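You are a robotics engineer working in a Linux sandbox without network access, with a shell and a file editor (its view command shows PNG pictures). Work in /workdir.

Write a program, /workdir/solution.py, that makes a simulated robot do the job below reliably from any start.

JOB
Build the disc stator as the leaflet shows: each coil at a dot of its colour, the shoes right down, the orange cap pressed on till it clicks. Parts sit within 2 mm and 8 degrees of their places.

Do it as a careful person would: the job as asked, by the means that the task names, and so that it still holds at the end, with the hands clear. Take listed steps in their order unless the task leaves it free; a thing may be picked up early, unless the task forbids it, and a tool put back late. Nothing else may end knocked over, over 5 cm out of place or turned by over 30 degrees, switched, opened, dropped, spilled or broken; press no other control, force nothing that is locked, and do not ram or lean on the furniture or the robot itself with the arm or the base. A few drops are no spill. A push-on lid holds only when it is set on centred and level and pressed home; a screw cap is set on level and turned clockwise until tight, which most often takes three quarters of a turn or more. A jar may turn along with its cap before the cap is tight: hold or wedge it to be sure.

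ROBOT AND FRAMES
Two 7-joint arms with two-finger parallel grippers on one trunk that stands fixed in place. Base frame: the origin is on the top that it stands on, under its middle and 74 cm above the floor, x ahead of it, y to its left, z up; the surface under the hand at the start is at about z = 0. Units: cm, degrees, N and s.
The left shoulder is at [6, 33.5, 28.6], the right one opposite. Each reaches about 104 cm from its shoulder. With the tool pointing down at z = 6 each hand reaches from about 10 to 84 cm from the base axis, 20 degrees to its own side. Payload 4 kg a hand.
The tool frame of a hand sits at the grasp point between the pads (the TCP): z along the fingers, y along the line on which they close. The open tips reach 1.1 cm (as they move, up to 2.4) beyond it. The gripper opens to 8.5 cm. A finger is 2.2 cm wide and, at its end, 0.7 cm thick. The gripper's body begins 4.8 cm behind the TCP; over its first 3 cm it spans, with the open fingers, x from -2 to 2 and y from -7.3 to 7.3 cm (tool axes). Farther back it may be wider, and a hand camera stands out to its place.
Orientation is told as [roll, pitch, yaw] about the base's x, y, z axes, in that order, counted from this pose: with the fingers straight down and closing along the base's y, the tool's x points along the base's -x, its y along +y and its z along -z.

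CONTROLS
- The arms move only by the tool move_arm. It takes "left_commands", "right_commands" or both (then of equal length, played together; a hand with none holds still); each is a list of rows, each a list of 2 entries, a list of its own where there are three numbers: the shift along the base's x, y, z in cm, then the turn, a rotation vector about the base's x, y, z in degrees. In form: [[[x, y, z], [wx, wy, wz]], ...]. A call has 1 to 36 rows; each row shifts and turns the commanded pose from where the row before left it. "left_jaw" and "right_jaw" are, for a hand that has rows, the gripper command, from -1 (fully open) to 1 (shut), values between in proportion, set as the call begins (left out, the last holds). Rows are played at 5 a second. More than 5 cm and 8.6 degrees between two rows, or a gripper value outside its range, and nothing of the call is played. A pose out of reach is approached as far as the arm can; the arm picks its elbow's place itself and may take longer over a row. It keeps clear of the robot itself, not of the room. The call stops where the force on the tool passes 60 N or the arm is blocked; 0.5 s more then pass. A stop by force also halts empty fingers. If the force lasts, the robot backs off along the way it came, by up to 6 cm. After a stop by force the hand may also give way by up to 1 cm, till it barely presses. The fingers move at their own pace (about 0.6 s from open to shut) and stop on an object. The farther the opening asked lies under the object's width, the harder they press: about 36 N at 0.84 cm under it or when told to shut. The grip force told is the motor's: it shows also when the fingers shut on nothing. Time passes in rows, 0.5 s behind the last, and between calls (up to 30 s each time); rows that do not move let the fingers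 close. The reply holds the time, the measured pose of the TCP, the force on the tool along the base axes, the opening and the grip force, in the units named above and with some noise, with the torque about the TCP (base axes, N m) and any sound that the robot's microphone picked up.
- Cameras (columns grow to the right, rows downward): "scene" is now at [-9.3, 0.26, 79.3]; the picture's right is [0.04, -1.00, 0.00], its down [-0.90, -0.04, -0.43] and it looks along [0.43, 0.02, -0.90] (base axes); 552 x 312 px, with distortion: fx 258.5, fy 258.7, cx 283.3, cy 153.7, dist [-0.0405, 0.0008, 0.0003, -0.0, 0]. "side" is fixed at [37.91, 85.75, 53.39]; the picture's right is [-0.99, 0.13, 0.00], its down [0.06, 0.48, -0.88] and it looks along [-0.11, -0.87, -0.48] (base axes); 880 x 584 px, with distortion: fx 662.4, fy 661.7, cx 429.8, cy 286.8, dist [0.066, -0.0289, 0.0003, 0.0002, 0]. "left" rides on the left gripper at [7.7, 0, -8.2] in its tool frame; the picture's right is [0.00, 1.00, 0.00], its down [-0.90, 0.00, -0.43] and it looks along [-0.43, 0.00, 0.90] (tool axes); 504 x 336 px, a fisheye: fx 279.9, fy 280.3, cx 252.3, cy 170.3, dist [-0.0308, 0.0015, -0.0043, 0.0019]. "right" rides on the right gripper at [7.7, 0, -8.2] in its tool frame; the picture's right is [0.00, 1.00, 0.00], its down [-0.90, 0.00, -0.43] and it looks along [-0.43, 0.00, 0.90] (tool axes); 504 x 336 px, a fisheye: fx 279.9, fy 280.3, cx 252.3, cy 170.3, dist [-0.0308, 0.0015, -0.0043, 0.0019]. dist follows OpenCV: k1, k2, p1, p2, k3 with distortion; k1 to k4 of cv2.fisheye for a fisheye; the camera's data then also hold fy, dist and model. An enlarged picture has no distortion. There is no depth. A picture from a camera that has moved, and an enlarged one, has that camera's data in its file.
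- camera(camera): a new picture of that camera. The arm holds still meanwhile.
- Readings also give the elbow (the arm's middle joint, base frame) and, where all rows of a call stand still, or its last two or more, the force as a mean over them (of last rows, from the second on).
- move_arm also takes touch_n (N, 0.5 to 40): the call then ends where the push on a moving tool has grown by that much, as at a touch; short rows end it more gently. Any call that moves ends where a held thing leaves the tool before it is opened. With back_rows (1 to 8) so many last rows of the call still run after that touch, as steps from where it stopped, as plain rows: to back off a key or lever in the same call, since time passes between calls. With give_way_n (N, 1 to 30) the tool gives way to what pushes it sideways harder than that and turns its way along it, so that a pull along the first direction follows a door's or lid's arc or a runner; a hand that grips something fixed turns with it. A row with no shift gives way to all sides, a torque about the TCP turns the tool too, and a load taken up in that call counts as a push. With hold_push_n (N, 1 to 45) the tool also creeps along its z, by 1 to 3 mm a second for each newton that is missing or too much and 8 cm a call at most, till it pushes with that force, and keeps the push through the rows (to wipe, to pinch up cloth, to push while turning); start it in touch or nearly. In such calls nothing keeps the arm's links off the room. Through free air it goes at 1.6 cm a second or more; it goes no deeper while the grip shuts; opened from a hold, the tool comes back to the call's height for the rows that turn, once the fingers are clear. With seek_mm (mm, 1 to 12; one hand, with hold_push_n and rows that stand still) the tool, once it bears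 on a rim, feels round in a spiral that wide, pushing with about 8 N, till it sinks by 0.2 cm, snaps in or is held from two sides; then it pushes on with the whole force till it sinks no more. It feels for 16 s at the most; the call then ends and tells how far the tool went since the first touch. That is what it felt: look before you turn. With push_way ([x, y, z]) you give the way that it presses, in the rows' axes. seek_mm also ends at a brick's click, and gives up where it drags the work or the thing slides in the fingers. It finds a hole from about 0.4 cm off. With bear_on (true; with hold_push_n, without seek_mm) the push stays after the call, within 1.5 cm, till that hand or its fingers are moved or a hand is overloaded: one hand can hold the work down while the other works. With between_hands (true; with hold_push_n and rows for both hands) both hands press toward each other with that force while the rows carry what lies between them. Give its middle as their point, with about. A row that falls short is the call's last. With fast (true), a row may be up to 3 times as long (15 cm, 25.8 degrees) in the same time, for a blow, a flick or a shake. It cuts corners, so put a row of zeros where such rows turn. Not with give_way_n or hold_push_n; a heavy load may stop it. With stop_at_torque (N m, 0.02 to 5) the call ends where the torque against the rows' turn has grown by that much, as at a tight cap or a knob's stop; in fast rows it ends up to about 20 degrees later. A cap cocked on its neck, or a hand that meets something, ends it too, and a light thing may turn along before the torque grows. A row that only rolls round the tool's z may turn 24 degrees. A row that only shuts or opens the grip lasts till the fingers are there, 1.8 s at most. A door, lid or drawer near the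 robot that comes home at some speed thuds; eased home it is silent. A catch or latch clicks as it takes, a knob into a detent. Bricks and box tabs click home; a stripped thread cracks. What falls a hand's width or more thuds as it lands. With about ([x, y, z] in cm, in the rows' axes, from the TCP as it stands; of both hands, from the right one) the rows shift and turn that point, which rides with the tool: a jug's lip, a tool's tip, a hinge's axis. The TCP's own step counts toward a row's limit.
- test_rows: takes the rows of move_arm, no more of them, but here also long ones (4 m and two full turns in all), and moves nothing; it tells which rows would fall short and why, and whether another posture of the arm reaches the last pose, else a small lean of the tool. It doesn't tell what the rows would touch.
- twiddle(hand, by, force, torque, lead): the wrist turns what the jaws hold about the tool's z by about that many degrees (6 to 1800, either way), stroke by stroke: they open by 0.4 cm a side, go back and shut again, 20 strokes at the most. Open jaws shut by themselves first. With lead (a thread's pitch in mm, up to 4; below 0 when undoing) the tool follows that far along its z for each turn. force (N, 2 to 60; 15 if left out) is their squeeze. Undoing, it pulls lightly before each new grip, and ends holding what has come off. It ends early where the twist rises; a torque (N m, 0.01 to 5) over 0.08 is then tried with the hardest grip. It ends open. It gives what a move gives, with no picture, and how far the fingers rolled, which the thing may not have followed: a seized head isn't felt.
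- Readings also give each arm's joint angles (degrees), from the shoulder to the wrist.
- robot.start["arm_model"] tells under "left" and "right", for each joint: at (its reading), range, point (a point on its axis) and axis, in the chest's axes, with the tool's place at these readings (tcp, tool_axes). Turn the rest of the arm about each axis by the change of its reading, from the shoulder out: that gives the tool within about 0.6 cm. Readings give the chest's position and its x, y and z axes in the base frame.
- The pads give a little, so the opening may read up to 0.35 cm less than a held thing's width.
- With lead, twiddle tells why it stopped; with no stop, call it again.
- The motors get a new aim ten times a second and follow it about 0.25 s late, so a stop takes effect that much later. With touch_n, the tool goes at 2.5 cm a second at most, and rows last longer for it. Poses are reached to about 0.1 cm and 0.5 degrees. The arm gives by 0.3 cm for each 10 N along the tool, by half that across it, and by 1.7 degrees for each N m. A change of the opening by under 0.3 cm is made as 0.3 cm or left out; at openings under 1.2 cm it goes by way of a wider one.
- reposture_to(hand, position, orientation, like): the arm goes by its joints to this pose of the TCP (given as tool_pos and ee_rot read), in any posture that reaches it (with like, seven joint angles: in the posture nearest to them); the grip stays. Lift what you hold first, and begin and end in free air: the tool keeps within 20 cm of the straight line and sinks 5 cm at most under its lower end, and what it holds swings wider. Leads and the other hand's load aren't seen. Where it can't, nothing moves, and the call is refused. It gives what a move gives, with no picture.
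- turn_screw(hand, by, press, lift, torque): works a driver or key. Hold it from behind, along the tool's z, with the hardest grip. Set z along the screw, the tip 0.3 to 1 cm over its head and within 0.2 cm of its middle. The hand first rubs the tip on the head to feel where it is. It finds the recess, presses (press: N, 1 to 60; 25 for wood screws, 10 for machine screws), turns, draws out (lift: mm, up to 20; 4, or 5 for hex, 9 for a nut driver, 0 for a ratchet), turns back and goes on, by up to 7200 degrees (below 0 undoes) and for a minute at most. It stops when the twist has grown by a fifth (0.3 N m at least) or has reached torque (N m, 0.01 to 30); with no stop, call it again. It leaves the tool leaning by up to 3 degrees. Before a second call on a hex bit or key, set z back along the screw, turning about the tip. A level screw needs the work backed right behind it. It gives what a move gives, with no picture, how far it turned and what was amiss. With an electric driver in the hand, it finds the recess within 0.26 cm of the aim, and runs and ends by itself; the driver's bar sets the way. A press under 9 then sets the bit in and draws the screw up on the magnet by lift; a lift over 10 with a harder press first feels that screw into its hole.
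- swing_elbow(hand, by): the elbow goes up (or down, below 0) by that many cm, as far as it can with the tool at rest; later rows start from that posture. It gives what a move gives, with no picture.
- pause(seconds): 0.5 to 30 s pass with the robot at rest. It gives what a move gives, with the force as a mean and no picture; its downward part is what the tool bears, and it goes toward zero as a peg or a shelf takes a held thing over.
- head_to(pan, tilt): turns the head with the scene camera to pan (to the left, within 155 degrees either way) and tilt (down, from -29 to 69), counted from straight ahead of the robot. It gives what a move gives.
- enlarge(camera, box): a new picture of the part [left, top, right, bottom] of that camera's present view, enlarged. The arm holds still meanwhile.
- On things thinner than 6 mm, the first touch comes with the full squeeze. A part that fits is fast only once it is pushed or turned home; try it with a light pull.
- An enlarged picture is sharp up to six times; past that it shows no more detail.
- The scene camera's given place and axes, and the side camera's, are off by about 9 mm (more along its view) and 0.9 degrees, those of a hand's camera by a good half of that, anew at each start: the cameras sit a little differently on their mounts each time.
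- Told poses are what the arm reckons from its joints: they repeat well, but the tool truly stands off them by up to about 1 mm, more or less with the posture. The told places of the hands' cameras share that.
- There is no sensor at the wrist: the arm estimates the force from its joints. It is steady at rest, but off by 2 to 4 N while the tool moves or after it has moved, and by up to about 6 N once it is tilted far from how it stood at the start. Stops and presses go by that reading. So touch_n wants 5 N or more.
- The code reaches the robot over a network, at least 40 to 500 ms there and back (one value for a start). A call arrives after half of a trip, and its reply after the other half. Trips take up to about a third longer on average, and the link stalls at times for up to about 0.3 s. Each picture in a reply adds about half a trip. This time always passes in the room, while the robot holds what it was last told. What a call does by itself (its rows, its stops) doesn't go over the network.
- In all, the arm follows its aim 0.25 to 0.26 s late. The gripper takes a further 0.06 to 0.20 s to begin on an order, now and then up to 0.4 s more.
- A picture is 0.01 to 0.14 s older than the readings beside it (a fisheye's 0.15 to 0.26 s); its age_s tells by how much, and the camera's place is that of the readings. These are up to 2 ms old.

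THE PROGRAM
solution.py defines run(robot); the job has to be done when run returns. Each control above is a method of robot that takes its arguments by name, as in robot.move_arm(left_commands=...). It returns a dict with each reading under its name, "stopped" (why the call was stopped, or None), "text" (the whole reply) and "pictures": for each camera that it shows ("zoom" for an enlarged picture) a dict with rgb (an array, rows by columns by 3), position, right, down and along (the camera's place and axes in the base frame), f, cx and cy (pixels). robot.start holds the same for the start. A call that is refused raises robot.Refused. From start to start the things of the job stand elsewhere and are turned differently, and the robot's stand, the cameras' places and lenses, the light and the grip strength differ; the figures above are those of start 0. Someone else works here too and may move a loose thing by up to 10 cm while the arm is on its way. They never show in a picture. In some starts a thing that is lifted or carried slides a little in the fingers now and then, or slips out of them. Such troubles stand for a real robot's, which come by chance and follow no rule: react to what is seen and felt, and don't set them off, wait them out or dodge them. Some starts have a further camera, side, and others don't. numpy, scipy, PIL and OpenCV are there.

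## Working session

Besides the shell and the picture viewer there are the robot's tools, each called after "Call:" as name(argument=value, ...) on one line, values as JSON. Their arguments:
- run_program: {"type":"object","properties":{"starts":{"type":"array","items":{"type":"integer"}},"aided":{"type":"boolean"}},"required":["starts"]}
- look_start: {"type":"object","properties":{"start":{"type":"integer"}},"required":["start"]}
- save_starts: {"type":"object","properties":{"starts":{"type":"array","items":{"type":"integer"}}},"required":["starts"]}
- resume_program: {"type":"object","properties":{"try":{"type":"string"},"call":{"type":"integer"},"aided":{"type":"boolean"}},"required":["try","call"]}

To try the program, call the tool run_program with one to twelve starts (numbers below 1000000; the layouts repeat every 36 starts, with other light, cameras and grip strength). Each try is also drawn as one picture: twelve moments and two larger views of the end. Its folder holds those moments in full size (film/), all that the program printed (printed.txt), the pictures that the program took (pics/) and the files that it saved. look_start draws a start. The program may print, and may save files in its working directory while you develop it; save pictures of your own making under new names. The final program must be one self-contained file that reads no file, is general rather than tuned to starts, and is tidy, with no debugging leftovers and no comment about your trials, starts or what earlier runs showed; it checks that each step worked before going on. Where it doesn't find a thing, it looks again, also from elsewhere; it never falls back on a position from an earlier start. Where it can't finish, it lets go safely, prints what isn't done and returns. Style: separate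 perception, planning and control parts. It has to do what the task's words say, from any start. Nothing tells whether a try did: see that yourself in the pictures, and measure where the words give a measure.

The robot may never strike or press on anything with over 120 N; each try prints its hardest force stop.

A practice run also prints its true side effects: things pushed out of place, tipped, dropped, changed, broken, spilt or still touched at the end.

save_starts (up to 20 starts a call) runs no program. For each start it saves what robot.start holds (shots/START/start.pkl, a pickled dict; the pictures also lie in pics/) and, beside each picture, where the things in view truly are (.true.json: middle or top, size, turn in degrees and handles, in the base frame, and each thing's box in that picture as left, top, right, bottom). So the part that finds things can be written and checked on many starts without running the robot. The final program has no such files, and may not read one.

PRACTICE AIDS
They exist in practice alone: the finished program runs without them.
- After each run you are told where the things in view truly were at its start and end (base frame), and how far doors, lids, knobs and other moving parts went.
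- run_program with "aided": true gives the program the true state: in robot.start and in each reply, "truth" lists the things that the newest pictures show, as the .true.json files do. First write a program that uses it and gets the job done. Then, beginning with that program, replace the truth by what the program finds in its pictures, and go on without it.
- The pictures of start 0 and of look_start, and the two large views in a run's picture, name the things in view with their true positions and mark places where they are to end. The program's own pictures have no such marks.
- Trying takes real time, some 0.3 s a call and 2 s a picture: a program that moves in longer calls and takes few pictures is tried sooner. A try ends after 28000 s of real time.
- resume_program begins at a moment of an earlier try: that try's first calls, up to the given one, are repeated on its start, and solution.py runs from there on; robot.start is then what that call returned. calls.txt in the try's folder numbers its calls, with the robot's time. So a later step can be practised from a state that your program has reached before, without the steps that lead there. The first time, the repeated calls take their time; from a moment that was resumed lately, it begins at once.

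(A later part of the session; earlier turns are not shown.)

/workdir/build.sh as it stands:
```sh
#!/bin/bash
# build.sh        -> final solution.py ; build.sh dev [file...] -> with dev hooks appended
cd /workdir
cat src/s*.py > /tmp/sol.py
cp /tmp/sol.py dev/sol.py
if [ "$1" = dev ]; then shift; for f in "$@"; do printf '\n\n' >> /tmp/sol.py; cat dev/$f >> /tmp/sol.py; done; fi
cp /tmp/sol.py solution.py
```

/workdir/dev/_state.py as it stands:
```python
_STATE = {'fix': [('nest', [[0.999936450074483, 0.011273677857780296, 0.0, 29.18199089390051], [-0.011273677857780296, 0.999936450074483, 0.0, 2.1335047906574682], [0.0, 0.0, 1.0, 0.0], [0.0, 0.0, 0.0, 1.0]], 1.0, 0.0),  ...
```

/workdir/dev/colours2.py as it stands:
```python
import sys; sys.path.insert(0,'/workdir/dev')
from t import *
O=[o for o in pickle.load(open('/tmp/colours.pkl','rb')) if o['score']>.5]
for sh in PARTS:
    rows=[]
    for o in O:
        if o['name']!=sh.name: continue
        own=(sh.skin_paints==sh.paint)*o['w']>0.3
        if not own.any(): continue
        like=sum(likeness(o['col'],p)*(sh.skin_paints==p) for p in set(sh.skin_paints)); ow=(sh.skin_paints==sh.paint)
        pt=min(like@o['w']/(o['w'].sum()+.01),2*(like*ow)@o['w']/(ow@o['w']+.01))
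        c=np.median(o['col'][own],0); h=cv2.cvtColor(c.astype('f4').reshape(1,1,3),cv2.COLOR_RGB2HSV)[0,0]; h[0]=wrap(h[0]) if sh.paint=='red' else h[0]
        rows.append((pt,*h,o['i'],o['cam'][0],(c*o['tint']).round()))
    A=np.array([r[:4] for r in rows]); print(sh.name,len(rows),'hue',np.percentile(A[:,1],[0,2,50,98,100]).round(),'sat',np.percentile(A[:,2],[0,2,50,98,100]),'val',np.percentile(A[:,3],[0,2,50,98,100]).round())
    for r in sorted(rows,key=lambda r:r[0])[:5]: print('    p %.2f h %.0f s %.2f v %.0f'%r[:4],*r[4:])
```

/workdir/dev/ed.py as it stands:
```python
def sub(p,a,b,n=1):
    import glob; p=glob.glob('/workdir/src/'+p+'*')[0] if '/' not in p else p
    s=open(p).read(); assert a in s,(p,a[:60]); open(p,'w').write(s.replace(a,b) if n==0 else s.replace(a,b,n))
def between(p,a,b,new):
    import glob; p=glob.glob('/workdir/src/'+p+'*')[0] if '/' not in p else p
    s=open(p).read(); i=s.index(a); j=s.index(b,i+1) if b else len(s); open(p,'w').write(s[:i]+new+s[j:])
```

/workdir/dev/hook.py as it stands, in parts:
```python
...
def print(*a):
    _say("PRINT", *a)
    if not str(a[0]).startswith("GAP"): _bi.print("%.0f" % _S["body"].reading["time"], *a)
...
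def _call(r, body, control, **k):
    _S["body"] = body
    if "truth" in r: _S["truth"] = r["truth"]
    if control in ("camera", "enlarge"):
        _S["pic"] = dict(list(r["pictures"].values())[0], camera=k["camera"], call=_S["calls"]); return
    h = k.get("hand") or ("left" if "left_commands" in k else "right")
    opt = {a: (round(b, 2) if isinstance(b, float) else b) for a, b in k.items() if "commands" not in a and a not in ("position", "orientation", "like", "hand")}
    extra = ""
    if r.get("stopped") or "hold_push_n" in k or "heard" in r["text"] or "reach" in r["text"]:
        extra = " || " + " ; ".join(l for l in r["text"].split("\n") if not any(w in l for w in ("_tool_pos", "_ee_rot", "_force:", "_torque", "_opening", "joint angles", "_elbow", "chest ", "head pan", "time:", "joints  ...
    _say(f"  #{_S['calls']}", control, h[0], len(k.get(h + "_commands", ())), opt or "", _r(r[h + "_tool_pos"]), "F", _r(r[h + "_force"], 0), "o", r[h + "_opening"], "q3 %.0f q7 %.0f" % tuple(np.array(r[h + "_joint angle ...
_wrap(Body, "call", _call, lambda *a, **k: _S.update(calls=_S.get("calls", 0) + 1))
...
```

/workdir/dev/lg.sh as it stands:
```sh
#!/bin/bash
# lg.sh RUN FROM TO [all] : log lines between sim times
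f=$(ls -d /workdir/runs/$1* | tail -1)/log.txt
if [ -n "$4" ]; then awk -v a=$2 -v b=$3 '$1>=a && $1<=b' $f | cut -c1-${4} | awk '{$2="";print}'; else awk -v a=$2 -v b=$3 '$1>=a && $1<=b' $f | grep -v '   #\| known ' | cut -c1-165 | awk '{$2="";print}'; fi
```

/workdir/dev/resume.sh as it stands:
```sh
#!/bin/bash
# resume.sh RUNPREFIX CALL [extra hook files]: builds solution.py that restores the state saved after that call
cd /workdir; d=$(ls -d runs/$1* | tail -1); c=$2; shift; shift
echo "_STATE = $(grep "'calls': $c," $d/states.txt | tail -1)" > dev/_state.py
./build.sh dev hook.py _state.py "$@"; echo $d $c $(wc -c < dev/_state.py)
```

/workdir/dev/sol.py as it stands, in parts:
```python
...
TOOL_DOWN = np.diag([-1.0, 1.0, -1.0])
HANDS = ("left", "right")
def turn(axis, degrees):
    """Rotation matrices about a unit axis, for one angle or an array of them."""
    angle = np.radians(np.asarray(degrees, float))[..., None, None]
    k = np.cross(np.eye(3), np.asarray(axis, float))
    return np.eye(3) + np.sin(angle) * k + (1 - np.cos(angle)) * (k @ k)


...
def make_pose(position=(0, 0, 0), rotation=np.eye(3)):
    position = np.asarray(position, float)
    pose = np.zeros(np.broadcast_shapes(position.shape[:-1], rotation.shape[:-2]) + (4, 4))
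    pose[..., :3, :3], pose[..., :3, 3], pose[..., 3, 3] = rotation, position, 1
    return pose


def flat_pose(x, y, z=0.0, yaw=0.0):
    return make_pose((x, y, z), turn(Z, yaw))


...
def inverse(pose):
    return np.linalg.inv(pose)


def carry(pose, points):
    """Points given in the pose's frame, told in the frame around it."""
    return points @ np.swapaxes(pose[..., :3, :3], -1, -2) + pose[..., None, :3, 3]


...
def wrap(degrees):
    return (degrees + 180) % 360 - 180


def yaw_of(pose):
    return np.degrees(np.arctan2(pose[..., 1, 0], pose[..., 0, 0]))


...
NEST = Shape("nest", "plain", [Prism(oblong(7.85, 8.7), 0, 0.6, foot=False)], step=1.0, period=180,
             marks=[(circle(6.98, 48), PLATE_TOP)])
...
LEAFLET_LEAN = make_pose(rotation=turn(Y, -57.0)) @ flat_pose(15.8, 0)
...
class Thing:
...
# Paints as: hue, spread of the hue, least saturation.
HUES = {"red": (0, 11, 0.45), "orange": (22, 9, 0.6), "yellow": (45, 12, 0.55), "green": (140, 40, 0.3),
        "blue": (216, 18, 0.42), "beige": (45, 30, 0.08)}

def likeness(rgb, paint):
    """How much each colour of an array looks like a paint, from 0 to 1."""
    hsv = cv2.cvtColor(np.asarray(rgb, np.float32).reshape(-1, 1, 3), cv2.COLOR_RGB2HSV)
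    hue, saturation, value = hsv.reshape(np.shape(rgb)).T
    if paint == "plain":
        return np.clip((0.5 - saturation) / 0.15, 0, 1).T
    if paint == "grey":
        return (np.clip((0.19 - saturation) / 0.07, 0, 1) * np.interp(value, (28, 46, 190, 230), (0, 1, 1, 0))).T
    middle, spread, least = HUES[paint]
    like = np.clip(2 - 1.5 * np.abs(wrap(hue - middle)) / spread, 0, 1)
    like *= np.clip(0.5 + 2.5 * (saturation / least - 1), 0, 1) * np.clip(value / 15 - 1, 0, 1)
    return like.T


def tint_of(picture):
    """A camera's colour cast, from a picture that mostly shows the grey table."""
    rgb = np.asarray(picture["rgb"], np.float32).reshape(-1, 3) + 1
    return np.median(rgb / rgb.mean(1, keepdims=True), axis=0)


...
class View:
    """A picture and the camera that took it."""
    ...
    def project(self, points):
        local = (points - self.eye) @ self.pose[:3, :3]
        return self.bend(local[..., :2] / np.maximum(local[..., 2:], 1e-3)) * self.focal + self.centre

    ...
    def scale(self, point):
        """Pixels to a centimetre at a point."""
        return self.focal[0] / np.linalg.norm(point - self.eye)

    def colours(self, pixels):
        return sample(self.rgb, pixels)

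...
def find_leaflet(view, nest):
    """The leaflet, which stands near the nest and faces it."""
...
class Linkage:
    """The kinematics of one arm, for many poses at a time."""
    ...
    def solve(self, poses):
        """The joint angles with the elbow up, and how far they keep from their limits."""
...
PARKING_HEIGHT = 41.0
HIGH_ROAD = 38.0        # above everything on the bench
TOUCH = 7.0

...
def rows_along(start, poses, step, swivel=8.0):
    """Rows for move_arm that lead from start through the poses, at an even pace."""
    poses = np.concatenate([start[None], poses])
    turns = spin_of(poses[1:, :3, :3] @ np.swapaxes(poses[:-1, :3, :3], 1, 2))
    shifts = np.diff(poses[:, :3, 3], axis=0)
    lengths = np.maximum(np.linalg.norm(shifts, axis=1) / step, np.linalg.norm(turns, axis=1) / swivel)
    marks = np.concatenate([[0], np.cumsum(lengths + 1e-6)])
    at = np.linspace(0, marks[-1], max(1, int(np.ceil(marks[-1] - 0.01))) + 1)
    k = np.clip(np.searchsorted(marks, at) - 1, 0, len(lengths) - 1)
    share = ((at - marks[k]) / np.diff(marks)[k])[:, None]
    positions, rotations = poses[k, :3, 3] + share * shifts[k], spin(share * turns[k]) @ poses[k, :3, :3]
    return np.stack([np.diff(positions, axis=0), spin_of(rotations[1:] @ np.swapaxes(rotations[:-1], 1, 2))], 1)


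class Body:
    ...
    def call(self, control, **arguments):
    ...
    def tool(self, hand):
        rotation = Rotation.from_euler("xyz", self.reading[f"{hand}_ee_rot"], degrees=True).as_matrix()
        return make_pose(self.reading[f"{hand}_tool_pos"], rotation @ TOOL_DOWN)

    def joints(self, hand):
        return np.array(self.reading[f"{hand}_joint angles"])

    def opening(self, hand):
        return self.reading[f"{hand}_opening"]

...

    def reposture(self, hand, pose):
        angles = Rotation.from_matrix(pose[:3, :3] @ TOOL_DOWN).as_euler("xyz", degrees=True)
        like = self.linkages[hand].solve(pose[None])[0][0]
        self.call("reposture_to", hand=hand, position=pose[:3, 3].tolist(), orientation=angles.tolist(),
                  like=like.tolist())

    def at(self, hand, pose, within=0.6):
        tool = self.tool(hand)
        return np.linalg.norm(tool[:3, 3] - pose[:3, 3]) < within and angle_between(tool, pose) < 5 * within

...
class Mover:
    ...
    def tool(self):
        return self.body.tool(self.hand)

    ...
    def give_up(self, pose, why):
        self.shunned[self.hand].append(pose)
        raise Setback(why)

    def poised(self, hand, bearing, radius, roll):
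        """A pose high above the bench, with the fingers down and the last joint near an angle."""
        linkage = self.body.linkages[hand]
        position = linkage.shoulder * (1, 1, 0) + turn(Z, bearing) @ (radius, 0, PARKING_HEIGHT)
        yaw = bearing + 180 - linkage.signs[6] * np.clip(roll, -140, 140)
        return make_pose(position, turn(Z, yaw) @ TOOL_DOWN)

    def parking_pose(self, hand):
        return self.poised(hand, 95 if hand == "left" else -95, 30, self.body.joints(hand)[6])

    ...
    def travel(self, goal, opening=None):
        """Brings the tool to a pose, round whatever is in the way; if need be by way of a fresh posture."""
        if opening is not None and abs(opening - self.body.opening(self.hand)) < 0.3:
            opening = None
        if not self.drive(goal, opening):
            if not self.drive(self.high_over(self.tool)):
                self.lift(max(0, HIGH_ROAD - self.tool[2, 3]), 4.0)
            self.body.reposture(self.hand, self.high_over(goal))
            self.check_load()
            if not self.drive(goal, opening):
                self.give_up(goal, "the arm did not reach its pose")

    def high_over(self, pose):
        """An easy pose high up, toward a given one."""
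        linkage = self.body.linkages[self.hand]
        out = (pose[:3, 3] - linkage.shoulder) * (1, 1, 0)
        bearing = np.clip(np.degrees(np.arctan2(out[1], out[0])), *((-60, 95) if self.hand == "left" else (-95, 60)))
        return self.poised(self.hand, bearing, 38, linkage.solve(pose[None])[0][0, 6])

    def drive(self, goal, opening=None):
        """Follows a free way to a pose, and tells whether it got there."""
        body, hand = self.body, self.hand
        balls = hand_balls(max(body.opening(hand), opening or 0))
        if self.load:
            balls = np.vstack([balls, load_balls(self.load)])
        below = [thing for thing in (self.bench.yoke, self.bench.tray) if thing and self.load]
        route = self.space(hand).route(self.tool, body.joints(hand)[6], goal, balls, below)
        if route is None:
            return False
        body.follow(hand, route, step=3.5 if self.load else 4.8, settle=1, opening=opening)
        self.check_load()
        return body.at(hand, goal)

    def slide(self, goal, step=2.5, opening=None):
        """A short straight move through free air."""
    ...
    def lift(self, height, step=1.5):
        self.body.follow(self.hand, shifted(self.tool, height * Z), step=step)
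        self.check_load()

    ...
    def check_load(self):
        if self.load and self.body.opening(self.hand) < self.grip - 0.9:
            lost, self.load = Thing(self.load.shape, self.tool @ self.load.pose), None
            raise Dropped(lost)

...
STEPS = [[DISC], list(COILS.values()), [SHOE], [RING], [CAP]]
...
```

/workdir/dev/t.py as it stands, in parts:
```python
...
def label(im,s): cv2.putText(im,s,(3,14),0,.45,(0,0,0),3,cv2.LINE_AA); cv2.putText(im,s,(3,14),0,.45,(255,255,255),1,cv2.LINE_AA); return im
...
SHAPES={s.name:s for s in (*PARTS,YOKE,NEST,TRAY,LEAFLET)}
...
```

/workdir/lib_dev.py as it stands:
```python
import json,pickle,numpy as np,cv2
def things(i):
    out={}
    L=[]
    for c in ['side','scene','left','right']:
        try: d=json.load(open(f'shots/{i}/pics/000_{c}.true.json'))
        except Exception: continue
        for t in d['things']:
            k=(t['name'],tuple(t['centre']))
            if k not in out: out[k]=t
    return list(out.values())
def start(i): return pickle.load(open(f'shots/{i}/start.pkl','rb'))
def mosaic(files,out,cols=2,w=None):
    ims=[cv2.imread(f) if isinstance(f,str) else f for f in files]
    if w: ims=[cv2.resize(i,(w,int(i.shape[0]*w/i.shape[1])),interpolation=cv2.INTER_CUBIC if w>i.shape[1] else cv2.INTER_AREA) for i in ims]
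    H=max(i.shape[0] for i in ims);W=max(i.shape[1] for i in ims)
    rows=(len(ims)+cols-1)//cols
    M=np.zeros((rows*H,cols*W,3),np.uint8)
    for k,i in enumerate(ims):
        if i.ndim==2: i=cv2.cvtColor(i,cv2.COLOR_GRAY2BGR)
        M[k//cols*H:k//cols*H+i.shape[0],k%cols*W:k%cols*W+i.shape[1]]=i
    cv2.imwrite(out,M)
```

```bash
cd /workdir && cat > dev/colours3.py <<'EOF'
import sys; sys.path.insert(0,'/workdir/dev')
from t import *
O=[o for o in pickle.load(open('/tmp/colours.pkl','rb'))]
def rest(c,tint,knee,top):
    raw=np.minimum(c*tint,top); return np.where(raw>knee,knee-(256-knee)*np.log((256-raw)/(256-knee)),raw)/tint
for name in ('yellow coil','lock cap','red coil','blue coil','insulating disc'):
  sh=SHAPES[name]
  for knee,top in ((254,255),(200,253),(170,253),(150,253),(120,253)):
    rows=[]
    for o in O:
        own=(sh.skin_paints==sh.paint)*o['w']>0.3 if o['name']==name and o['score']>.5 else np.zeros(1)
        if not own.any(): continue
        c=np.median(o['col'][own],0); r=rest(c,o['tint'],knee,top); h=cv2.cvtColor(r.astype('f4').reshape(1,1,3),cv2.COLOR_RGB2HSV)[0,0]
        rows.append((wrap(h[0]),h[1],(c*o['tint']).max()))
    A=np.array(rows); b=A[:,2]>215
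    print(name,knee,'dim h',np.percentile(A[~b,0],[2,50,98]).round(),'s',np.percentile(A[~b,1],[2,50,98]),'| bright',b.sum(),*(('h',np.percentile(A[b,0],[0,10,50,90,100]).round(),'s',np.percentile(A[b,1],[0,10,50,90,100])) if b.any() else ()))
# brightest cases
B=sorted([o for o in O if o['cam']!='side' and o['w'].sum()>0],key=lambda o:-np.median((o['col']*o['tint'])[o['w']>0].mean(1))/{'i':1.6,'y':1.3,'p':.95,'c':.7}.get(o['name'][0],.9))[:32]
ims=[]
for o in B:
    p=start(o['i'])['pictures'][o['cam']]; v=View(p,tint_of(p)); t=Thing(SHAPES[o['name']],o['pose'])
    v.rgb=np.asarray(p['rgb'],'f4'); c=v.project(t.middle); h=int(v.scale(t.middle)*t.shape.radius*1.8)
    im=cv2.warpAffine(p['rgb'][...,::-1].copy(),np.float32([[1,0,h-int(c[0])],[0,1,h-int(c[1])]]),(2*h,2*h))
    ims.append(label(cv2.resize(im,(200,200),interpolation=cv2.INTER_CUBIC),f"{o['i']}{o['cam'][0]} s{o['score']:.2f} p{o['painted']:.2f}"))
mosaic(ims,'/tmp/m.png',8)
EOF
python3 dev/colours3.py
```

```text
yellow coil 254 dim h [38. 43. 46.] s [0.48 0.68 0.81] | bright 47 h [41. 42. 45. 50. 67.] s [0.21 0.52 0.7  0.77 0.85]
yellow coil 200 dim h [38. 43. 46.] s [0.48 0.68 0.81] | bright 47 h [29. 38. 41. 43. 55.] s [0.43 0.58 0.72 0.79 0.86]
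yellow coil 170 dim h [37. 41. 45.] s [0.48 0.69 0.82] | bright 47 h [23. 33. 36. 39. 54.] s [0.53 0.64 0.75 0.82 0.88]
yellow coil 150 dim h [35. 39. 44.] s [0.5  0.7  0.83] | bright 47 h [21. 31. 34. 37. 54.] s [0.56 0.68 0.77 0.84 0.89]
yellow coil 120 dim h [32. 37. 41.] s [0.53 0.73 0.84] | bright 47 h [20. 29. 32. 35. 54.] s [0.62 0.73 0.8  0.86 0.91]
lock cap 254 dim h [18. 21. 26.] s [0.58 0.73 0.82] | bright 14 h [20. 20. 21. 24. 31.] s [0.61 0.62 0.69 0.73 0.74]
lock cap 200 dim h [18. 21. 26.] s [0.58 0.73 0.82] | bright 14 h [18. 19. 20. 23. 29.] s [0.64 0.65 0.7  0.75 0.75]
lock cap 170 dim h [18. 20. 26.] s [0.59 0.73 0.82] | bright 14 h [15. 16. 17. 20. 25.] s [0.67 0.69 0.73 0.77 0.78]
lock cap 150 dim h [16. 20. 26.] s [0.59 0.74 0.82] | bright 14 h [13. 14. 15. 18. 22.] s [0.7  0.72 0.75 0.79 0.8 ]
lock cap 120 dim h [14. 18. 24.] s [0.62 0.76 0.83] | bright 14 h [11. 12. 13. 15. 19.] s [0.74 0.76 0.78 0.82 0.83]
red coil 254 dim h [-1.  2.  3.] s [0.48 0.62 0.69] | bright 10 h [1. 1. 2. 3. 5.] s [0.53 0.54 0.62 0.68 0.7 ]
red coil 200 dim h [-1.  2.  3.] s [0.48 0.62 0.69] | bright 10 h [1. 1. 1. 2. 5.] s [0.54 0.55 0.63 0.68 0.71]
red coil 170 dim h [-1.  2.  3.] s [0.48 0.62 0.7 ] | bright 10 h [1. 1. 1. 2. 4.] s [0.58 0.58 0.66 0.71 0.74]
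red coil 150 dim h [-1.  2.  3.] s [0.49 0.63 0.71] | bright 10 h [1. 1. 1. 2. 4.] s [0.61 0.61 0.69 0.73 0.76]
red coil 120 dim h [-1.  1.  3.] s [0.5  0.65 0.74] | bright 10 h [1. 1. 1. 2. 3.] s [0.65 0.66 0.72 0.77 0.8 ]
blue coil 254 dim h [-144. -141. -137.] s [0.43 0.57 0.67] | bright 0
blue coil 200 dim h [-144. -141. -137.] s [0.43 0.57 0.67] | bright 0
blue coil 170 dim h [-144. -141. -137.] s [0.43 0.57 0.67] | bright 0
blue coil 150 dim h [-144. -141. -137.] s [0.43 0.57 0.68] | bright 0
blue coil 120 dim h [-143. -140. -136.] s [0.43 0.58 0.7 ] | bright 0
insulating disc 254 dim h [29. 38. 52.] s [0.05 0.13 0.18] | bright 8 h [37. 37. 39. 47. 56.] s [0.05 0.07 0.11 0.13 0.13]
insulating disc 200 dim h [29. 38. 52.] s [0.05 0.13 0.18] | bright 8 h [20. 28. 35. 51. 54.] s [0.1  0.13 0.16 0.3  0.32]
insulating disc 170 dim h [26. 38. 52.] s [0.05 0.13 0.19] | bright 8 h [21. 23. 36. 51. 55.] s [0.17 0.19 0.23 0.39 0.39]
insulating disc 150 dim h [26. 38. 54.] s [0.05 0.14 0.21] | bright 8 h [21. 24. 37. 52. 56.] s [0.2  0.22 0.28 0.42 0.43]
insulating disc 120 dim h [26. 38. 56.] s [0.05 0.15 0.26] | bright 8 h [21. 24. 37. 52. 56.] s [0.23 0.25 0.31 0.45 0.46]
```

View /tmp/m.png

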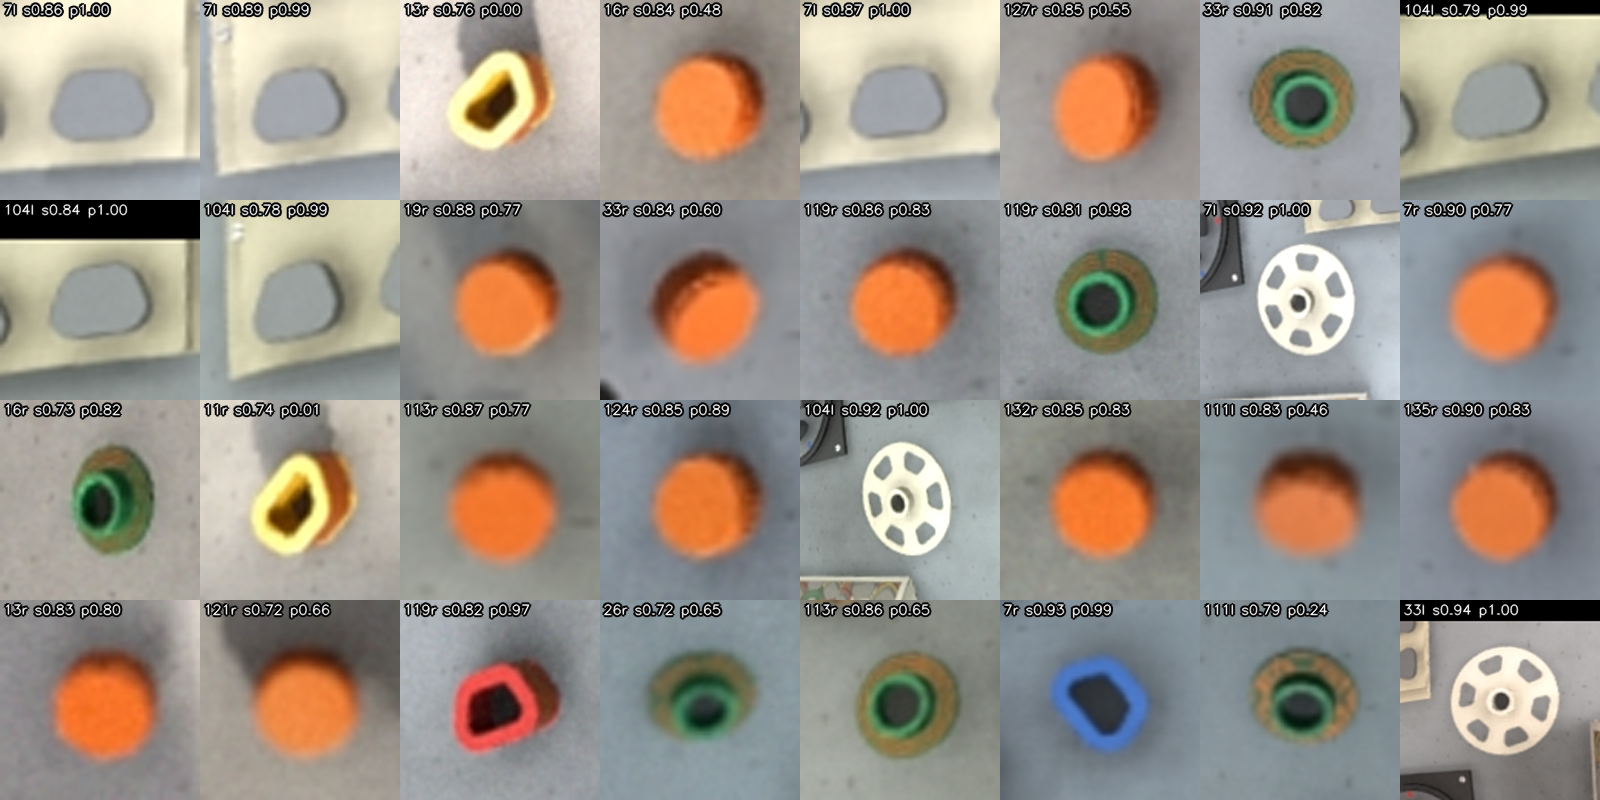

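```bash
cd /workdir && cat > /tmp/e.py <<'EOF'
import sys; sys.path.insert(0,'/workdir/dev')
from ed import *
between('s2','HUES = {','\n\n\ndef likeness','''HUES = {"red": (0, 11, 0.39), "orange": (22, 9, 0.52), "yellow": (45, 13, 0.45), "green": (135, 50, 0.22),
        "blue": (218, 18, 0.35), "beige": (45, 30, 0.08)}''')
sub('s2','''    like = np.clip(2 - 1.5 * np.abs(wrap(hue - middle)) / spread, 0, 1)
    like *= np.clip(0.5 + 2.5 * (saturation / least - 1), 0, 1) * np.clip(value / 15 - 1, 0, 1)
''','''    glare = np.clip((value - 205) / 45, 0, 1)       # in which warm colours turn pale and yellowish
    hue, saturation = hue / (1 + 0.22 * glare * (hue < 90)), saturation / (1 - 0.6 * glare)
    like = np.clip(2 - 1.5 * np.abs(wrap(hue - middle)) / spread, 0, 1)
    like *= np.clip(0.5 + 2.5 * (saturation / least - 1), 0, 1) * np.clip(value / 15 - 1, 0, 1)
''')
EOF
python3 /tmp/e.py; python3 dev/colours2.py | grep -v "^insul\|^pole" | awk 'NR>5' | cut -c1-100 | grep -A3 "coil\|ring\|cap"; python3 - <<'EOF'
import sys; sys.path.insert(0,'/workdir/dev')
from t import *
s=start(0)
for h in HANDS:
    L=Linkage(s['arm_model'][h],np.array(s['chest position'])); print(h,L.signs,L.upper,L.fore,L.hand,L.shoulder)
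    for z in (3,10,19,30,38,41):
        P=np.array([make_pose(L.shoulder*(1,1,0)+(r,0,z),turn(Z,180)@TOOL_DOWN) for r in (25,30,35,40,45,50,55)])
        print(z,L.solve(P)[0][:,1].round())
EOF
```

```text
red coil 173 hue [-3. -1.  2.  3.  5.] sat [0.45 0.48 0.62 0.7  0.72] val [ 94. 114. 172. 217. 232.]
    p 0.64 h -0 s 0.53 v 140 27 s [140.  66.  64.]
    p 0.76 h 2 s 0.55 v 175 113 s [163.  84.  82.]
    p 0.76 h -2 s 0.47 v 138 22 s [147.  75.  68.]
--
yellow coil 161 hue [36. 39. 44. 53. 67.] sat [0.21 0.46 0.68 0.82 0.85] val [141. 155. 200. 248. 25
    p 0.49 h 36 s 0.49 v 173 27 s [174. 142.  87.]
    p 0.61 h 67 s 0.21 v 252 13 r [254. 251. 194.]
    p 0.66 h 43 s 0.59 v 212 21 s [210. 175.  87.]
--
blue coil 167 hue [215. 216. 219. 223. 224.] sat [0.39 0.43 0.57 0.67 0.68] val [ 69.  99. 147. 198.
    p 0.70 h 220 s 0.45 v 129 131 l [ 72.  93. 123.]
    p 0.71 h 220 s 0.39 v 154 116 l [ 91. 114. 158.]
    p 0.71 h 223 s 0.48 v 158 16 s [ 82. 106. 153.]
--
connection ring 127 hue [ 84.  93. 135. 151. 155.] sat [0.25 0.26 0.36 0.52 0.53] val [ 32.  53.  93
    p 0.63 h 92 s 0.31 v 82 193 r [67. 83. 57.]
    p 0.64 h 84 s 0.28 v 84 157 l [73. 85. 61.]
    p 0.65 h 93 s 0.27 v 99 112 l [ 83. 100.  72.]
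--
lock cap 118 hue [14. 18. 21. 26. 31.] sat [0.56 0.58 0.73 0.81 0.83] val [ 89. 105. 187. 235. 242.]
    p 0.60 h 18 s 0.58 v 192 116 l [187. 116.  84.]
    p 0.62 h 19 s 0.77 v 89 30 s [85. 42. 21.]
    p 0.62 h 20 s 0.81 v 127 126 s [127.  58.  24.]
left [-1.  1.  1.  1.  1.  1.  1.] 42.08047759093512 31.431040357980237 30.950007478082085 [ 6.   33.   28.59]
3 [30. 32. 34. 38. 41. 45. 50.]
10 [15. 20. 24. 29. 34. 39. 44.]
19 [ 2.  8. 14. 20. 26. 32. 38.]
30 [-7.  0.  7. 13. 20. 27. 34.]
38 [-9. -2.  5. 12. 19. 26. 35.]
41 [-9. -2.  5. 12. 19. 27. 37.]
right [ 1.  1. -1.  1. -1.  1. -1.] 42.081991486523634 31.43260991502413 30.950000850180345 [  6.   -33.    28.59]
3 [30. 32. 34. 38. 41. 45. 50.]
10 [15. 20. 24. 29. 34. 39. 44.]
19 [ 2.  8. 14. 20. 26. 32. 38.]
30 [-7.  0.  7. 13. 20. 27. 34.]
38 [-9. -2.  5. 12. 19. 26. 35.]
41 [-9. -2.  5. 12. 19. 27. 37.]
```

```bash
cd /workdir && cat > /tmp/e.py <<'EOF'
import sys; sys.path.insert(0,'/workdir/dev')
from ed import *
sub('s5','''HIGH_ROAD = 38.0        # above everything on the bench
''','''PARKING_RADIUS = 46.0
UPRIGHT_RADIUS = 31.5   # at that height the upper arm stands upright here, so its joints can unwind freely
HIGH_ROAD = 38.0        # above everything on the bench
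''')
sub('s5','''    def opening(self, hand):
''','''    def twist(self, hand):
        """How far the upper arm is turned from where it has the elbow up."""
        return abs(self.joints(hand)[2])

    def opening(self, hand):
''')
sub('s5','''    def reposture(self, hand, pose):
''','''    def raise_elbow(self, hand):
        with contextlib.suppress(Setback):
            self.call("swing_elbow", hand=hand, by=40)

    def reposture(self, hand, pose):
''')
sub('s5','95 if hand == "left" else -95, 30, self','95 if hand == "left" else -95, PARKING_RADIUS, self')
between('s5','''        if not self.drive(goal, opening):
            if not self.drive(self.high''','''    def high_over''','''        if self.body.twist(self.hand) > 60 or not self.drive(goal, opening):
            self.unwind(goal)
            if not self.drive(goal, opening):
                self.give_up(goal, "the arm did not reach its pose")

    def unwind(self, goal):
        """Gives the arm a fresh posture, high above the bench and toward a pose."""
        if not self.drive(self.high_over(self.tool)):
            self.lift(max(0, HIGH_ROAD - self.tool[2, 3]), 4.0)
        self.body.raise_elbow(self.hand)
        for pose in (self.tool, goal):
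            with contextlib.suppress(Setback):
                self.body.reposture(self.hand, self.high_over(pose))
        self.check_load()

''')
sub('s5','return self.poised(self.hand, bearing, 38, ','return self.poised(self.hand, bearing, UPRIGHT_RADIUS, ')
sub('s5','''        """Follows a free way to a pose, and tells whether it got there."""''','''        """Follows a free way to a pose, ends with the elbow up, and tells whether it got there."""''')
sub('s5','''settle=1, opening=opening)
        self.check_load()
        return body.at(hand, goal)''','''settle=1, opening=opening)
        if body.twist(hand) > 35 and body.joints(hand)[1] > 0:
            body.raise_elbow(hand)
        self.check_load()
        return body.at(hand, goal)''')
sub('dev/hook.py','''"q3 %.0f q7 %.0f" % tuple(np.array(r[h + "_joint angles"])[[2, 6]])''','''"q %.0f %.0f %.0f q7 %.0f" % tuple(np.array(r[h + "_joint angles"])[[0, 1, 2, 6]])''')
EOF
python3 /tmp/e.py
cat > dev/stop_early.py <<'EOF'
_STATE["hand"] = "right"; _STATE["calls"] = 104
STEPS[2:] = []
EOF
dev/resume.sh 016_start24 98 stop_early.py
```

```text
runs/016_start24 98 7662
```

Call:
resume_program(try="runs/016_start24", call=104, aided=true)

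```text
start 24: the program ran to its end; ended at 399 s after 63 calls; force stops 0; side effects: none; picture: runs/020_start24/film.png
truly, at the start (base frame, cm): insulating disc middle [40.0, 28.5, 0.7], turned -73.0 degrees; red coil middle [26.3, -3.5, 1.1], turned 9.0 degrees; pole shoe middle [30.6, 45.0, 1.3], turned 0.0 degrees; yellow coil middle [23.1, -12.0, 1.1], turned 83.0 degrees; pole shoe middle [30.6, 39.5, 1.3], turned 0.0 degrees; blue coil middle [7.1, -13.0, 1.1], turned -84.0 degrees; pole shoe middle [30.6, 34.0, 1.3], turned 0.0 degrees; red coil middle [31.1, -14.7, 1.1], turned 9.0 degrees; pole shoe middle [24.4, 50.6, 0.9], turned 32.0 degrees; yellow coil middle [42.4, -12.8, 1.1], turned 167.0 degrees; pole shoe middle [24.6, 39.5, 1.3], turned 0.0 degrees; blue coil middle [41.7, 0.7, 1.1], turned 102.0 degrees; pole shoe middle [24.6, 34.0, 1.3], turned 0.0 degrees; connection ring middle [17.1, -4.9, 0.7], turned -118.0 degrees; lock cap middle [44.8, -5.1, 0.8], turned -106.0 degrees; toothed stator yoke middle [29.2, 12.0, 3.0], turned -90.0 degrees
truly, at the end (base frame, cm): insulating disc middle [29.2, 12.0, 2.1], turned -90.0 degrees; red coil middle [29.2, 7.8, 2.8], turned -90.0 degrees; pole shoe middle [30.6, 45.0, 1.3], turned 0.0 degrees; yellow coil middle [32.8, 9.9, 2.8], turned -30.0 degrees; pole shoe middle [30.6, 39.5, 1.3], turned 0.0 degrees; blue coil middle [25.6, 9.9, 2.8], turned -149.0 degrees; pole shoe middle [30.6, 34.0, 1.3], turned 0.0 degrees; red coil middle [29.2, 16.2, 2.8], turned 90.0 degrees; pole shoe middle [24.4, 50.6, 0.9], turned 32.0 degrees; yellow coil middle [25.6, 14.1, 2.8], turned 150.0 degrees; pole shoe middle [24.6, 39.5, 1.3], turned 0.0 degrees; blue coil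 middle [32.9, 14.1, 2.8], turned 31.0 degrees; pole shoe middle [24.6, 34.0, 1.3], turned 0.0 degrees; connection ring middle [17.1, -4.9, 0.7], turned -118.0 degrees; lock cap middle [44.8, -5.1, 0.8], turned -106.0 degrees
398 Not fitted: 6 x pole shoe, 1 x connection ring, 1 x lock cap.
```

```bash
cd /workdir && ls runs | tail -4; dev/lg.sh 020_start24 0 999 200 | grep "#[0-9]" | sed 's/F \[[^]]*\]//; s/{[^}]*}//; s/move_arm//' | cut -c1-110 | head -44
```

```text
016_start7
016_start9
017_start24
020_start24
264.1  #106  r 9 [33.54, -17.73, 41.03]  o 4.59 q 141 -34 65 q7 6
266.5  #107 swing_elbow r 0  [33.55, -17.71, 41.02]  o 4.59 q 113 -7 76 q7 41 || right hand out of reach, appr
271.2  #108 reposture_to r 0 [33.58, -17.71, 41.0]  o 4.59 q 50 -0 21 q7 49
274.1  #109 reposture_to r 0 [35.47, -21.81, 41.0]  o 4.59 q 45 -1 24 q7 86
276.5  #110  r 8 [42.32, -19.19, 10.15]  o 4.59 q 28 28 22 q7 100
279.2  #112  r 3 [42.46, -12.66, 7.61]  o 4.59 q 53 36 35 q7 78
281.0  #113 swing_elbow r 0  [42.48, -12.74, 7.62]  o 4.59 q 38 33 12 q7 60 || right hand out of reach, approa
284.4  #115  r 10  [42.4, -12.71, 3.5]  o 4.59 q 36 38 10 q7 60
285.6  #116  r 1  [42.4, -12.71, 3.53]  o 3.25 q 36 38 10 q7 60
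286.8  #117  r 2 [42.35, -12.76, 6.14]  o 3.25 q 37 35 11 q7 59
290.7  #118  r 13 [25.69, 14.14, 8.92]  o 3.25 q 80 41 20 q7 7
292.4  #120  r 2 [25.5, 14.14, 7.9]  o 3.25 q 80 42 20 q7 7
298.2  #122  r 21  [25.55, 14.19, 5.18]  o 3.25 q 79 45 19 q7 8 || stopped in row 21 (right hand): TOUCH got
299.8  #123  r 1  [25.55, 14.19, 5.17]  o 3.81 q 79 45 19 q7 8
301.3  #124  r 3 [25.6, 14.21, 9.75]  o 3.81 q 80 41 20 q7 6
305.1  #126  r 10 [33.92, -19.87, 10.06]  o 3.81 q -14 28 -36 q7 95
306.5  #127 swing_elbow r 0  [33.92, -19.84, 10.03]  o 3.81 q -7 26 -27 q7 104 || right hand out of reach, app
313.8  #129  r 27  [31.11, -14.86, 7.74]  o 4.68 q 64 27 38 q7 -82
315.1  #130 swing_elbow r 0  [31.14, -14.84, 7.76]  o 4.68 q 59 26 30 q7 -88 || right hand out of reach, appro
318.6  #132  r 10  [31.11, -14.84, 3.56]  o 4.68 q 52 32 22 q7 -82
320.1  #133  r 1  [31.12, -14.83, 3.55]  o 3.25 q 52 32 22 q7 -82
321.3  #134  r 2 [31.14, -14.85, 6.1]  o 3.25 q 56 28 27 q7 -85
325.6  #135  r 15 [29.11, 16.21, 8.86]  o 3.25 q 71 44 10 q7 -58
327.4  #137  r 2 [29.31, 16.23, 7.89]  o 3.25 q 70 45 10 q7 -58
333.2  #139  r 21  [29.28, 16.25, 5.19]  o 3.25 q 70 48 10 q7 -58 || stopped in row 21 (right hand): TOUCH got
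334.4  #140  r 1  [29.28, 16.25, 5.18]  o 3.81 q 70 48 10 q7 -58
335.8  #141  r 3 [29.28, 16.2, 9.72]  o 3.81 q 70 44 10 q7 -58
343.6  #143  r 31 [1.97, -78.76, 41.01]  o 3.81 q -63 26 58 q7 -39
345.6  #144 swing_elbow r 0  [2.02, -78.75, 41.0]  o 3.81 q -76 22 33 q7 -48 || right hand out of reach, appro
346.9  #145  l 2 [3.28, 64.35, 40.99]  o 3.81 q -158 32 -108 q7 -84
349.0  #146 swing_elbow l 0  [3.28, 64.34, 41.0]  o 3.81 q -168 10 -85 q7 -54 || left hand out of reach, appro
351.1  #147 swing_elbow l 0  [3.27, 64.35, 40.99]  o 3.81 q -150 3 -58 q7 -45 || left hand out of reach, appro
354.6  #148 reposture_to l 0 [3.27, 64.37, 40.99]  o 3.81 q -119 1 -24 q7 -43
363.4  #149 reposture_to l 0 [21.71, 5.7, 41.0]  o 3.81 q 27 1 -33 q7 -114
366.2  #150  l 10 [0.91, -13.64, 10.09]  o 3.81 q 81 43 -37 q7 -136
368.3  #151 swing_elbow l 0  [0.98, -13.66, 10.15]  o 3.81 q 98 37 -8 q7 -119 || left hand out of reach, appro
370.7  #153  l 3  [7.17, -12.97, 7.59]  o 4.68 q 80 38 -13 q7 -106
374.2  #155  l 10  [7.05, -13.04, 3.55]  o 4.68 q 81 42 -11 q7 -106
375.5  #156  l 1  [7.05, -13.03, 3.55]  o 3.25 q 81 42 -11 q7 -106
376.8  #157  l 2 [7.06, -13.01, 6.1]  o 3.25 q 81 40 -12 q7 -106
380.5  #158  l 11 [25.66, 9.81, 8.92]  o 3.25 q 22 27 -36 q7 -21
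381.9  #159 swing_elbow l 0  [25.65, 9.79, 8.96]  o 3.25 q 28 25 -28 q7 -14 || left hand out of reach, approac
383.7  #161  l 2 [25.62, 9.87, 7.95]  o 3.25 q 29 26 -27 q7 -15
389.4  #163  l 21  [25.6, 9.9, 5.2]  o 3.25 q 33 30 -22 q7 -20 || stopped in row 21 (left hand): TOUCH got
```

```bash
cd /workdir && sed -i 's/body.twist(hand) > 35/body.twist(hand) > 45/; s/self.body.twist(self.hand) > 60/self.body.twist(self.hand) > 70/' src/s5* && python3 - <<'EOF'
import sys; sys.path.insert(0,'/workdir/dev')
from t import *
import collections
R=collections.defaultdict(list); far=[]
for i in sorted(int(d) for d in os.listdir('shots') if d.isdigit()):
    T=things(i); y=[t for t in T if 'yoke' in t['name']][0]; c=np.array(y['centre'])
    for t in T:
        d=np.linalg.norm((np.array(t['centre'])-c)[:2])
        if t['name'] in SHAPES or 'yoke' in t['name']: far.append(d)
        else: R[t['name']].append((round(d),i%36,t['centre'],t['size']))
print('parts up to',max(far))
for k,v in R.items(): print(k,len(v),sorted(v)[0], 'nearest to a shoulder', min(round(np.hypot(x[2][0]-6,abs(x[2][1])-33)) for x in v))
print(sorted(set((i%36,tuple(np.round([t for t in things(i) if 'yoke' in t['name']][0]['centre'][:2]).tolist())) for i in range(36))))
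EOF
grep -n "could not be measured" -B14 runs/016_start22/log.txt | grep -v "#" | cut -c1-170
```

```text
354- 602.7 1302 inspected 376 pole shoe [47.24, -9.52, -0.49] yaw -120.6 tilt 10.4 s 0.78 [(0.78, 10), (0.77, 11), (0.68, 24), (0.66, 23)]
355- 602.7 1303 plan ('left', 'SHIFT', [46.9, -9.2, 0.0], 'lean 7', 'w 2.64 cost 10')
357- 609.2 1315 confirmed pole shoe [47.14, -9.42, 0.19] yaw -120.3 tilt 12.3 s 0.52
358- 609.2 1316 plan ('left', 'SHIFT', [46.9, -9.2, 0.0], 'lean 0', 'w 2.64 cost 8')
360- 617.3 1334 confirmed pole shoe [46.79, -9.13, 0.0] yaw -121.5 tilt 0.0 s 0.53
361- 617.3 1334 plan ('left', 'seat', [42.8, 5.9, 2.8], 'lean 0', 'w 2.64 cost 1')
363- 625.6 1346 confirmed pole shoe [47.13, -9.44, 0.2] yaw -120.2 tilt 13.2 s 0.52
364- 625.6 1347 plan ('left', 'SHIFT', [46.9, -9.2, 0.0], 'lean 0', 'w 2.64 cost 9')
366- 634.0 1360 confirmed pole shoe [46.76, -9.12, 0.0] yaw -120.6 tilt 0.0 s 0.51
367- 634.0 1360 plan ('left', 'seat', [42.8, 5.9, 2.8], 'lean 0', 'w 2.64 cost 1')
368: 634.0 1360 PRINT Trying again: the pole shoe could not be measured.Traceback (most recent call last):
  File "<stdin>", line 6, in <module>
IndexError: list index out of range
```

```bash
cd /workdir && python3 -c "
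from lib_dev import *
ims=[start(i)['pictures'][c]['rgb'][...,::-1].copy() for i in (22,17,4) for c in ('scene','side')]
mosaic(ims,'/tmp/m.png',2,700)"
```

```text
(no output)
```

View /tmp/m.png

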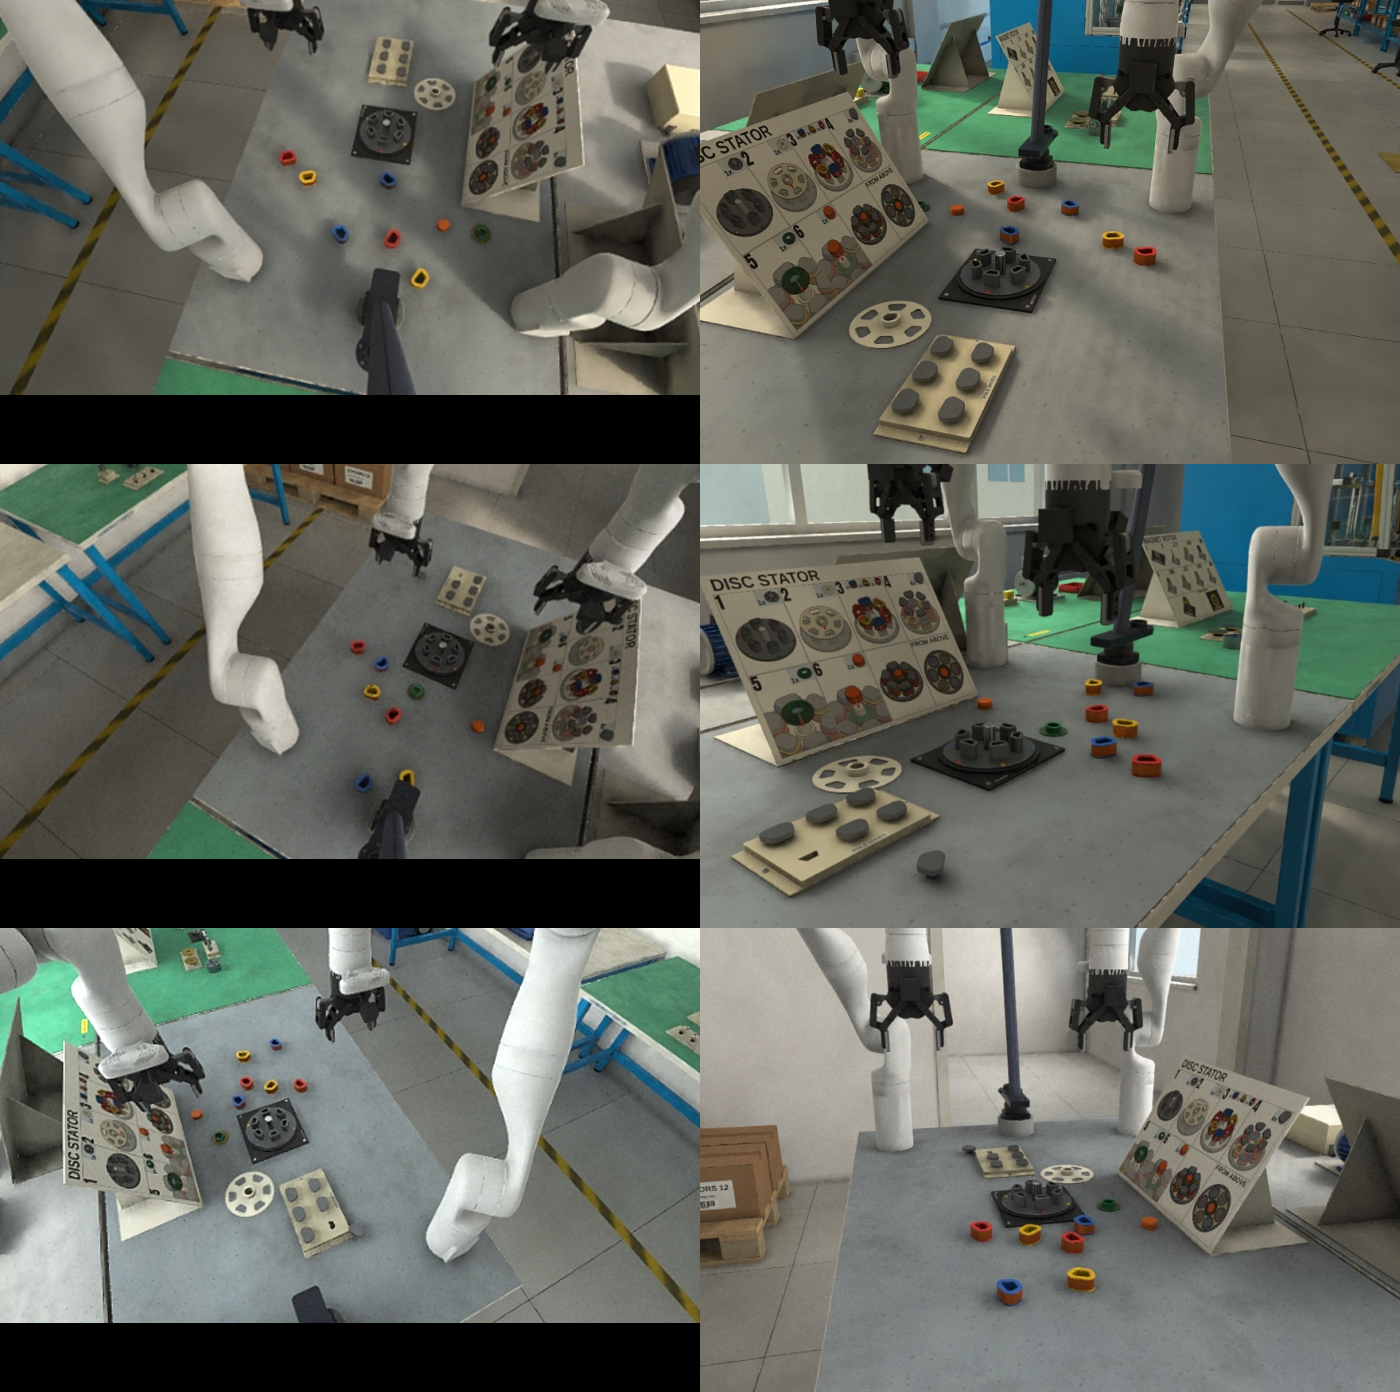

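```bash
cd /workdir && python3 - <<'EOF'
import sys; sys.path.insert(0,'/workdir/dev')
from t import *
import collections
R=collections.defaultdict(list); P=[]
for i in range(36):
    T=things(i); y=[t for t in T if 'yoke' in t['name']]
    s=start(i); p=s['pictures']['scene']; v=View(p,tint_of(p))
    if not y: print(i,'no yoke'); continue
    nest=Thing(NEST,flat_pose(*y[0]['centre'][:2])); L=find_leaflet(v,nest)
    F=L.pose@inverse(LEAFLET_LEAN); F=flat_pose(*F[:2,3],0,yaw_of(F)); loc=lambda c:carry(inverse(F),np.array([c]))[0]
    if L.score<.4: continue
    for t in T:
        (P if t['name'] in SHAPES else R[t['name']]).append((*loc(t['centre']).round(),t['size'],round(wrap(t['yaw']-yaw_of(F))),i))
    R['sh'].append((*loc((6,33,0)).round()[:2],*loc((6,-33,0)).round()[:2],i))
A=np.array([p[:2] for p in P]); print('parts',A.min(0),A.max(0))
for k,v in R.items():
    if k=='sh': print(sorted([tuple(map(int,x)) for x in v],key=lambda x:-max(x[0],x[2]))[:8])
    else: print(k,len(v),[(int(x[0]),int(x[1]),int(x[2]),*x[3:]) for x in sorted(v)[:2]+sorted(v)[-1:]])
EOF
```

```text
0 no yoke
1 no yoke
3 no yoke
4 no yoke
6 no yoke
8 no yoke
9 no yoke
17 no yoke
18 no yoke
20 no yoke
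21 no yoke
22 no yoke
23 no yoke
26 no yoke
27 no yoke
28 no yoke
31 no yoke
33 no yoke
35 no yoke
parts [-50. -51.] [ 6. 44.]
toothed stator yoke 17 [(-26, 1, 3, [14.0, 14.0, 4.7], -96, 24), (-25, -12, 3, [14.0, 14.0, 4.7], -88, 5), (-20, -2, 3, [14.0, 14.0, 4.7], -85, 16)]
[(19, 49, -47, 52, 15), (-39, 11, -40, -55, 2), (-45, 12, -39, -54, 16), (-45, 15, -41, -51, 10), (-45, 10, -42, -56, 19), (-44, 8, -48, -58, 13), (-44, 20, -47, -46, 25), (-47, 13, -44, -53, 34)]
```

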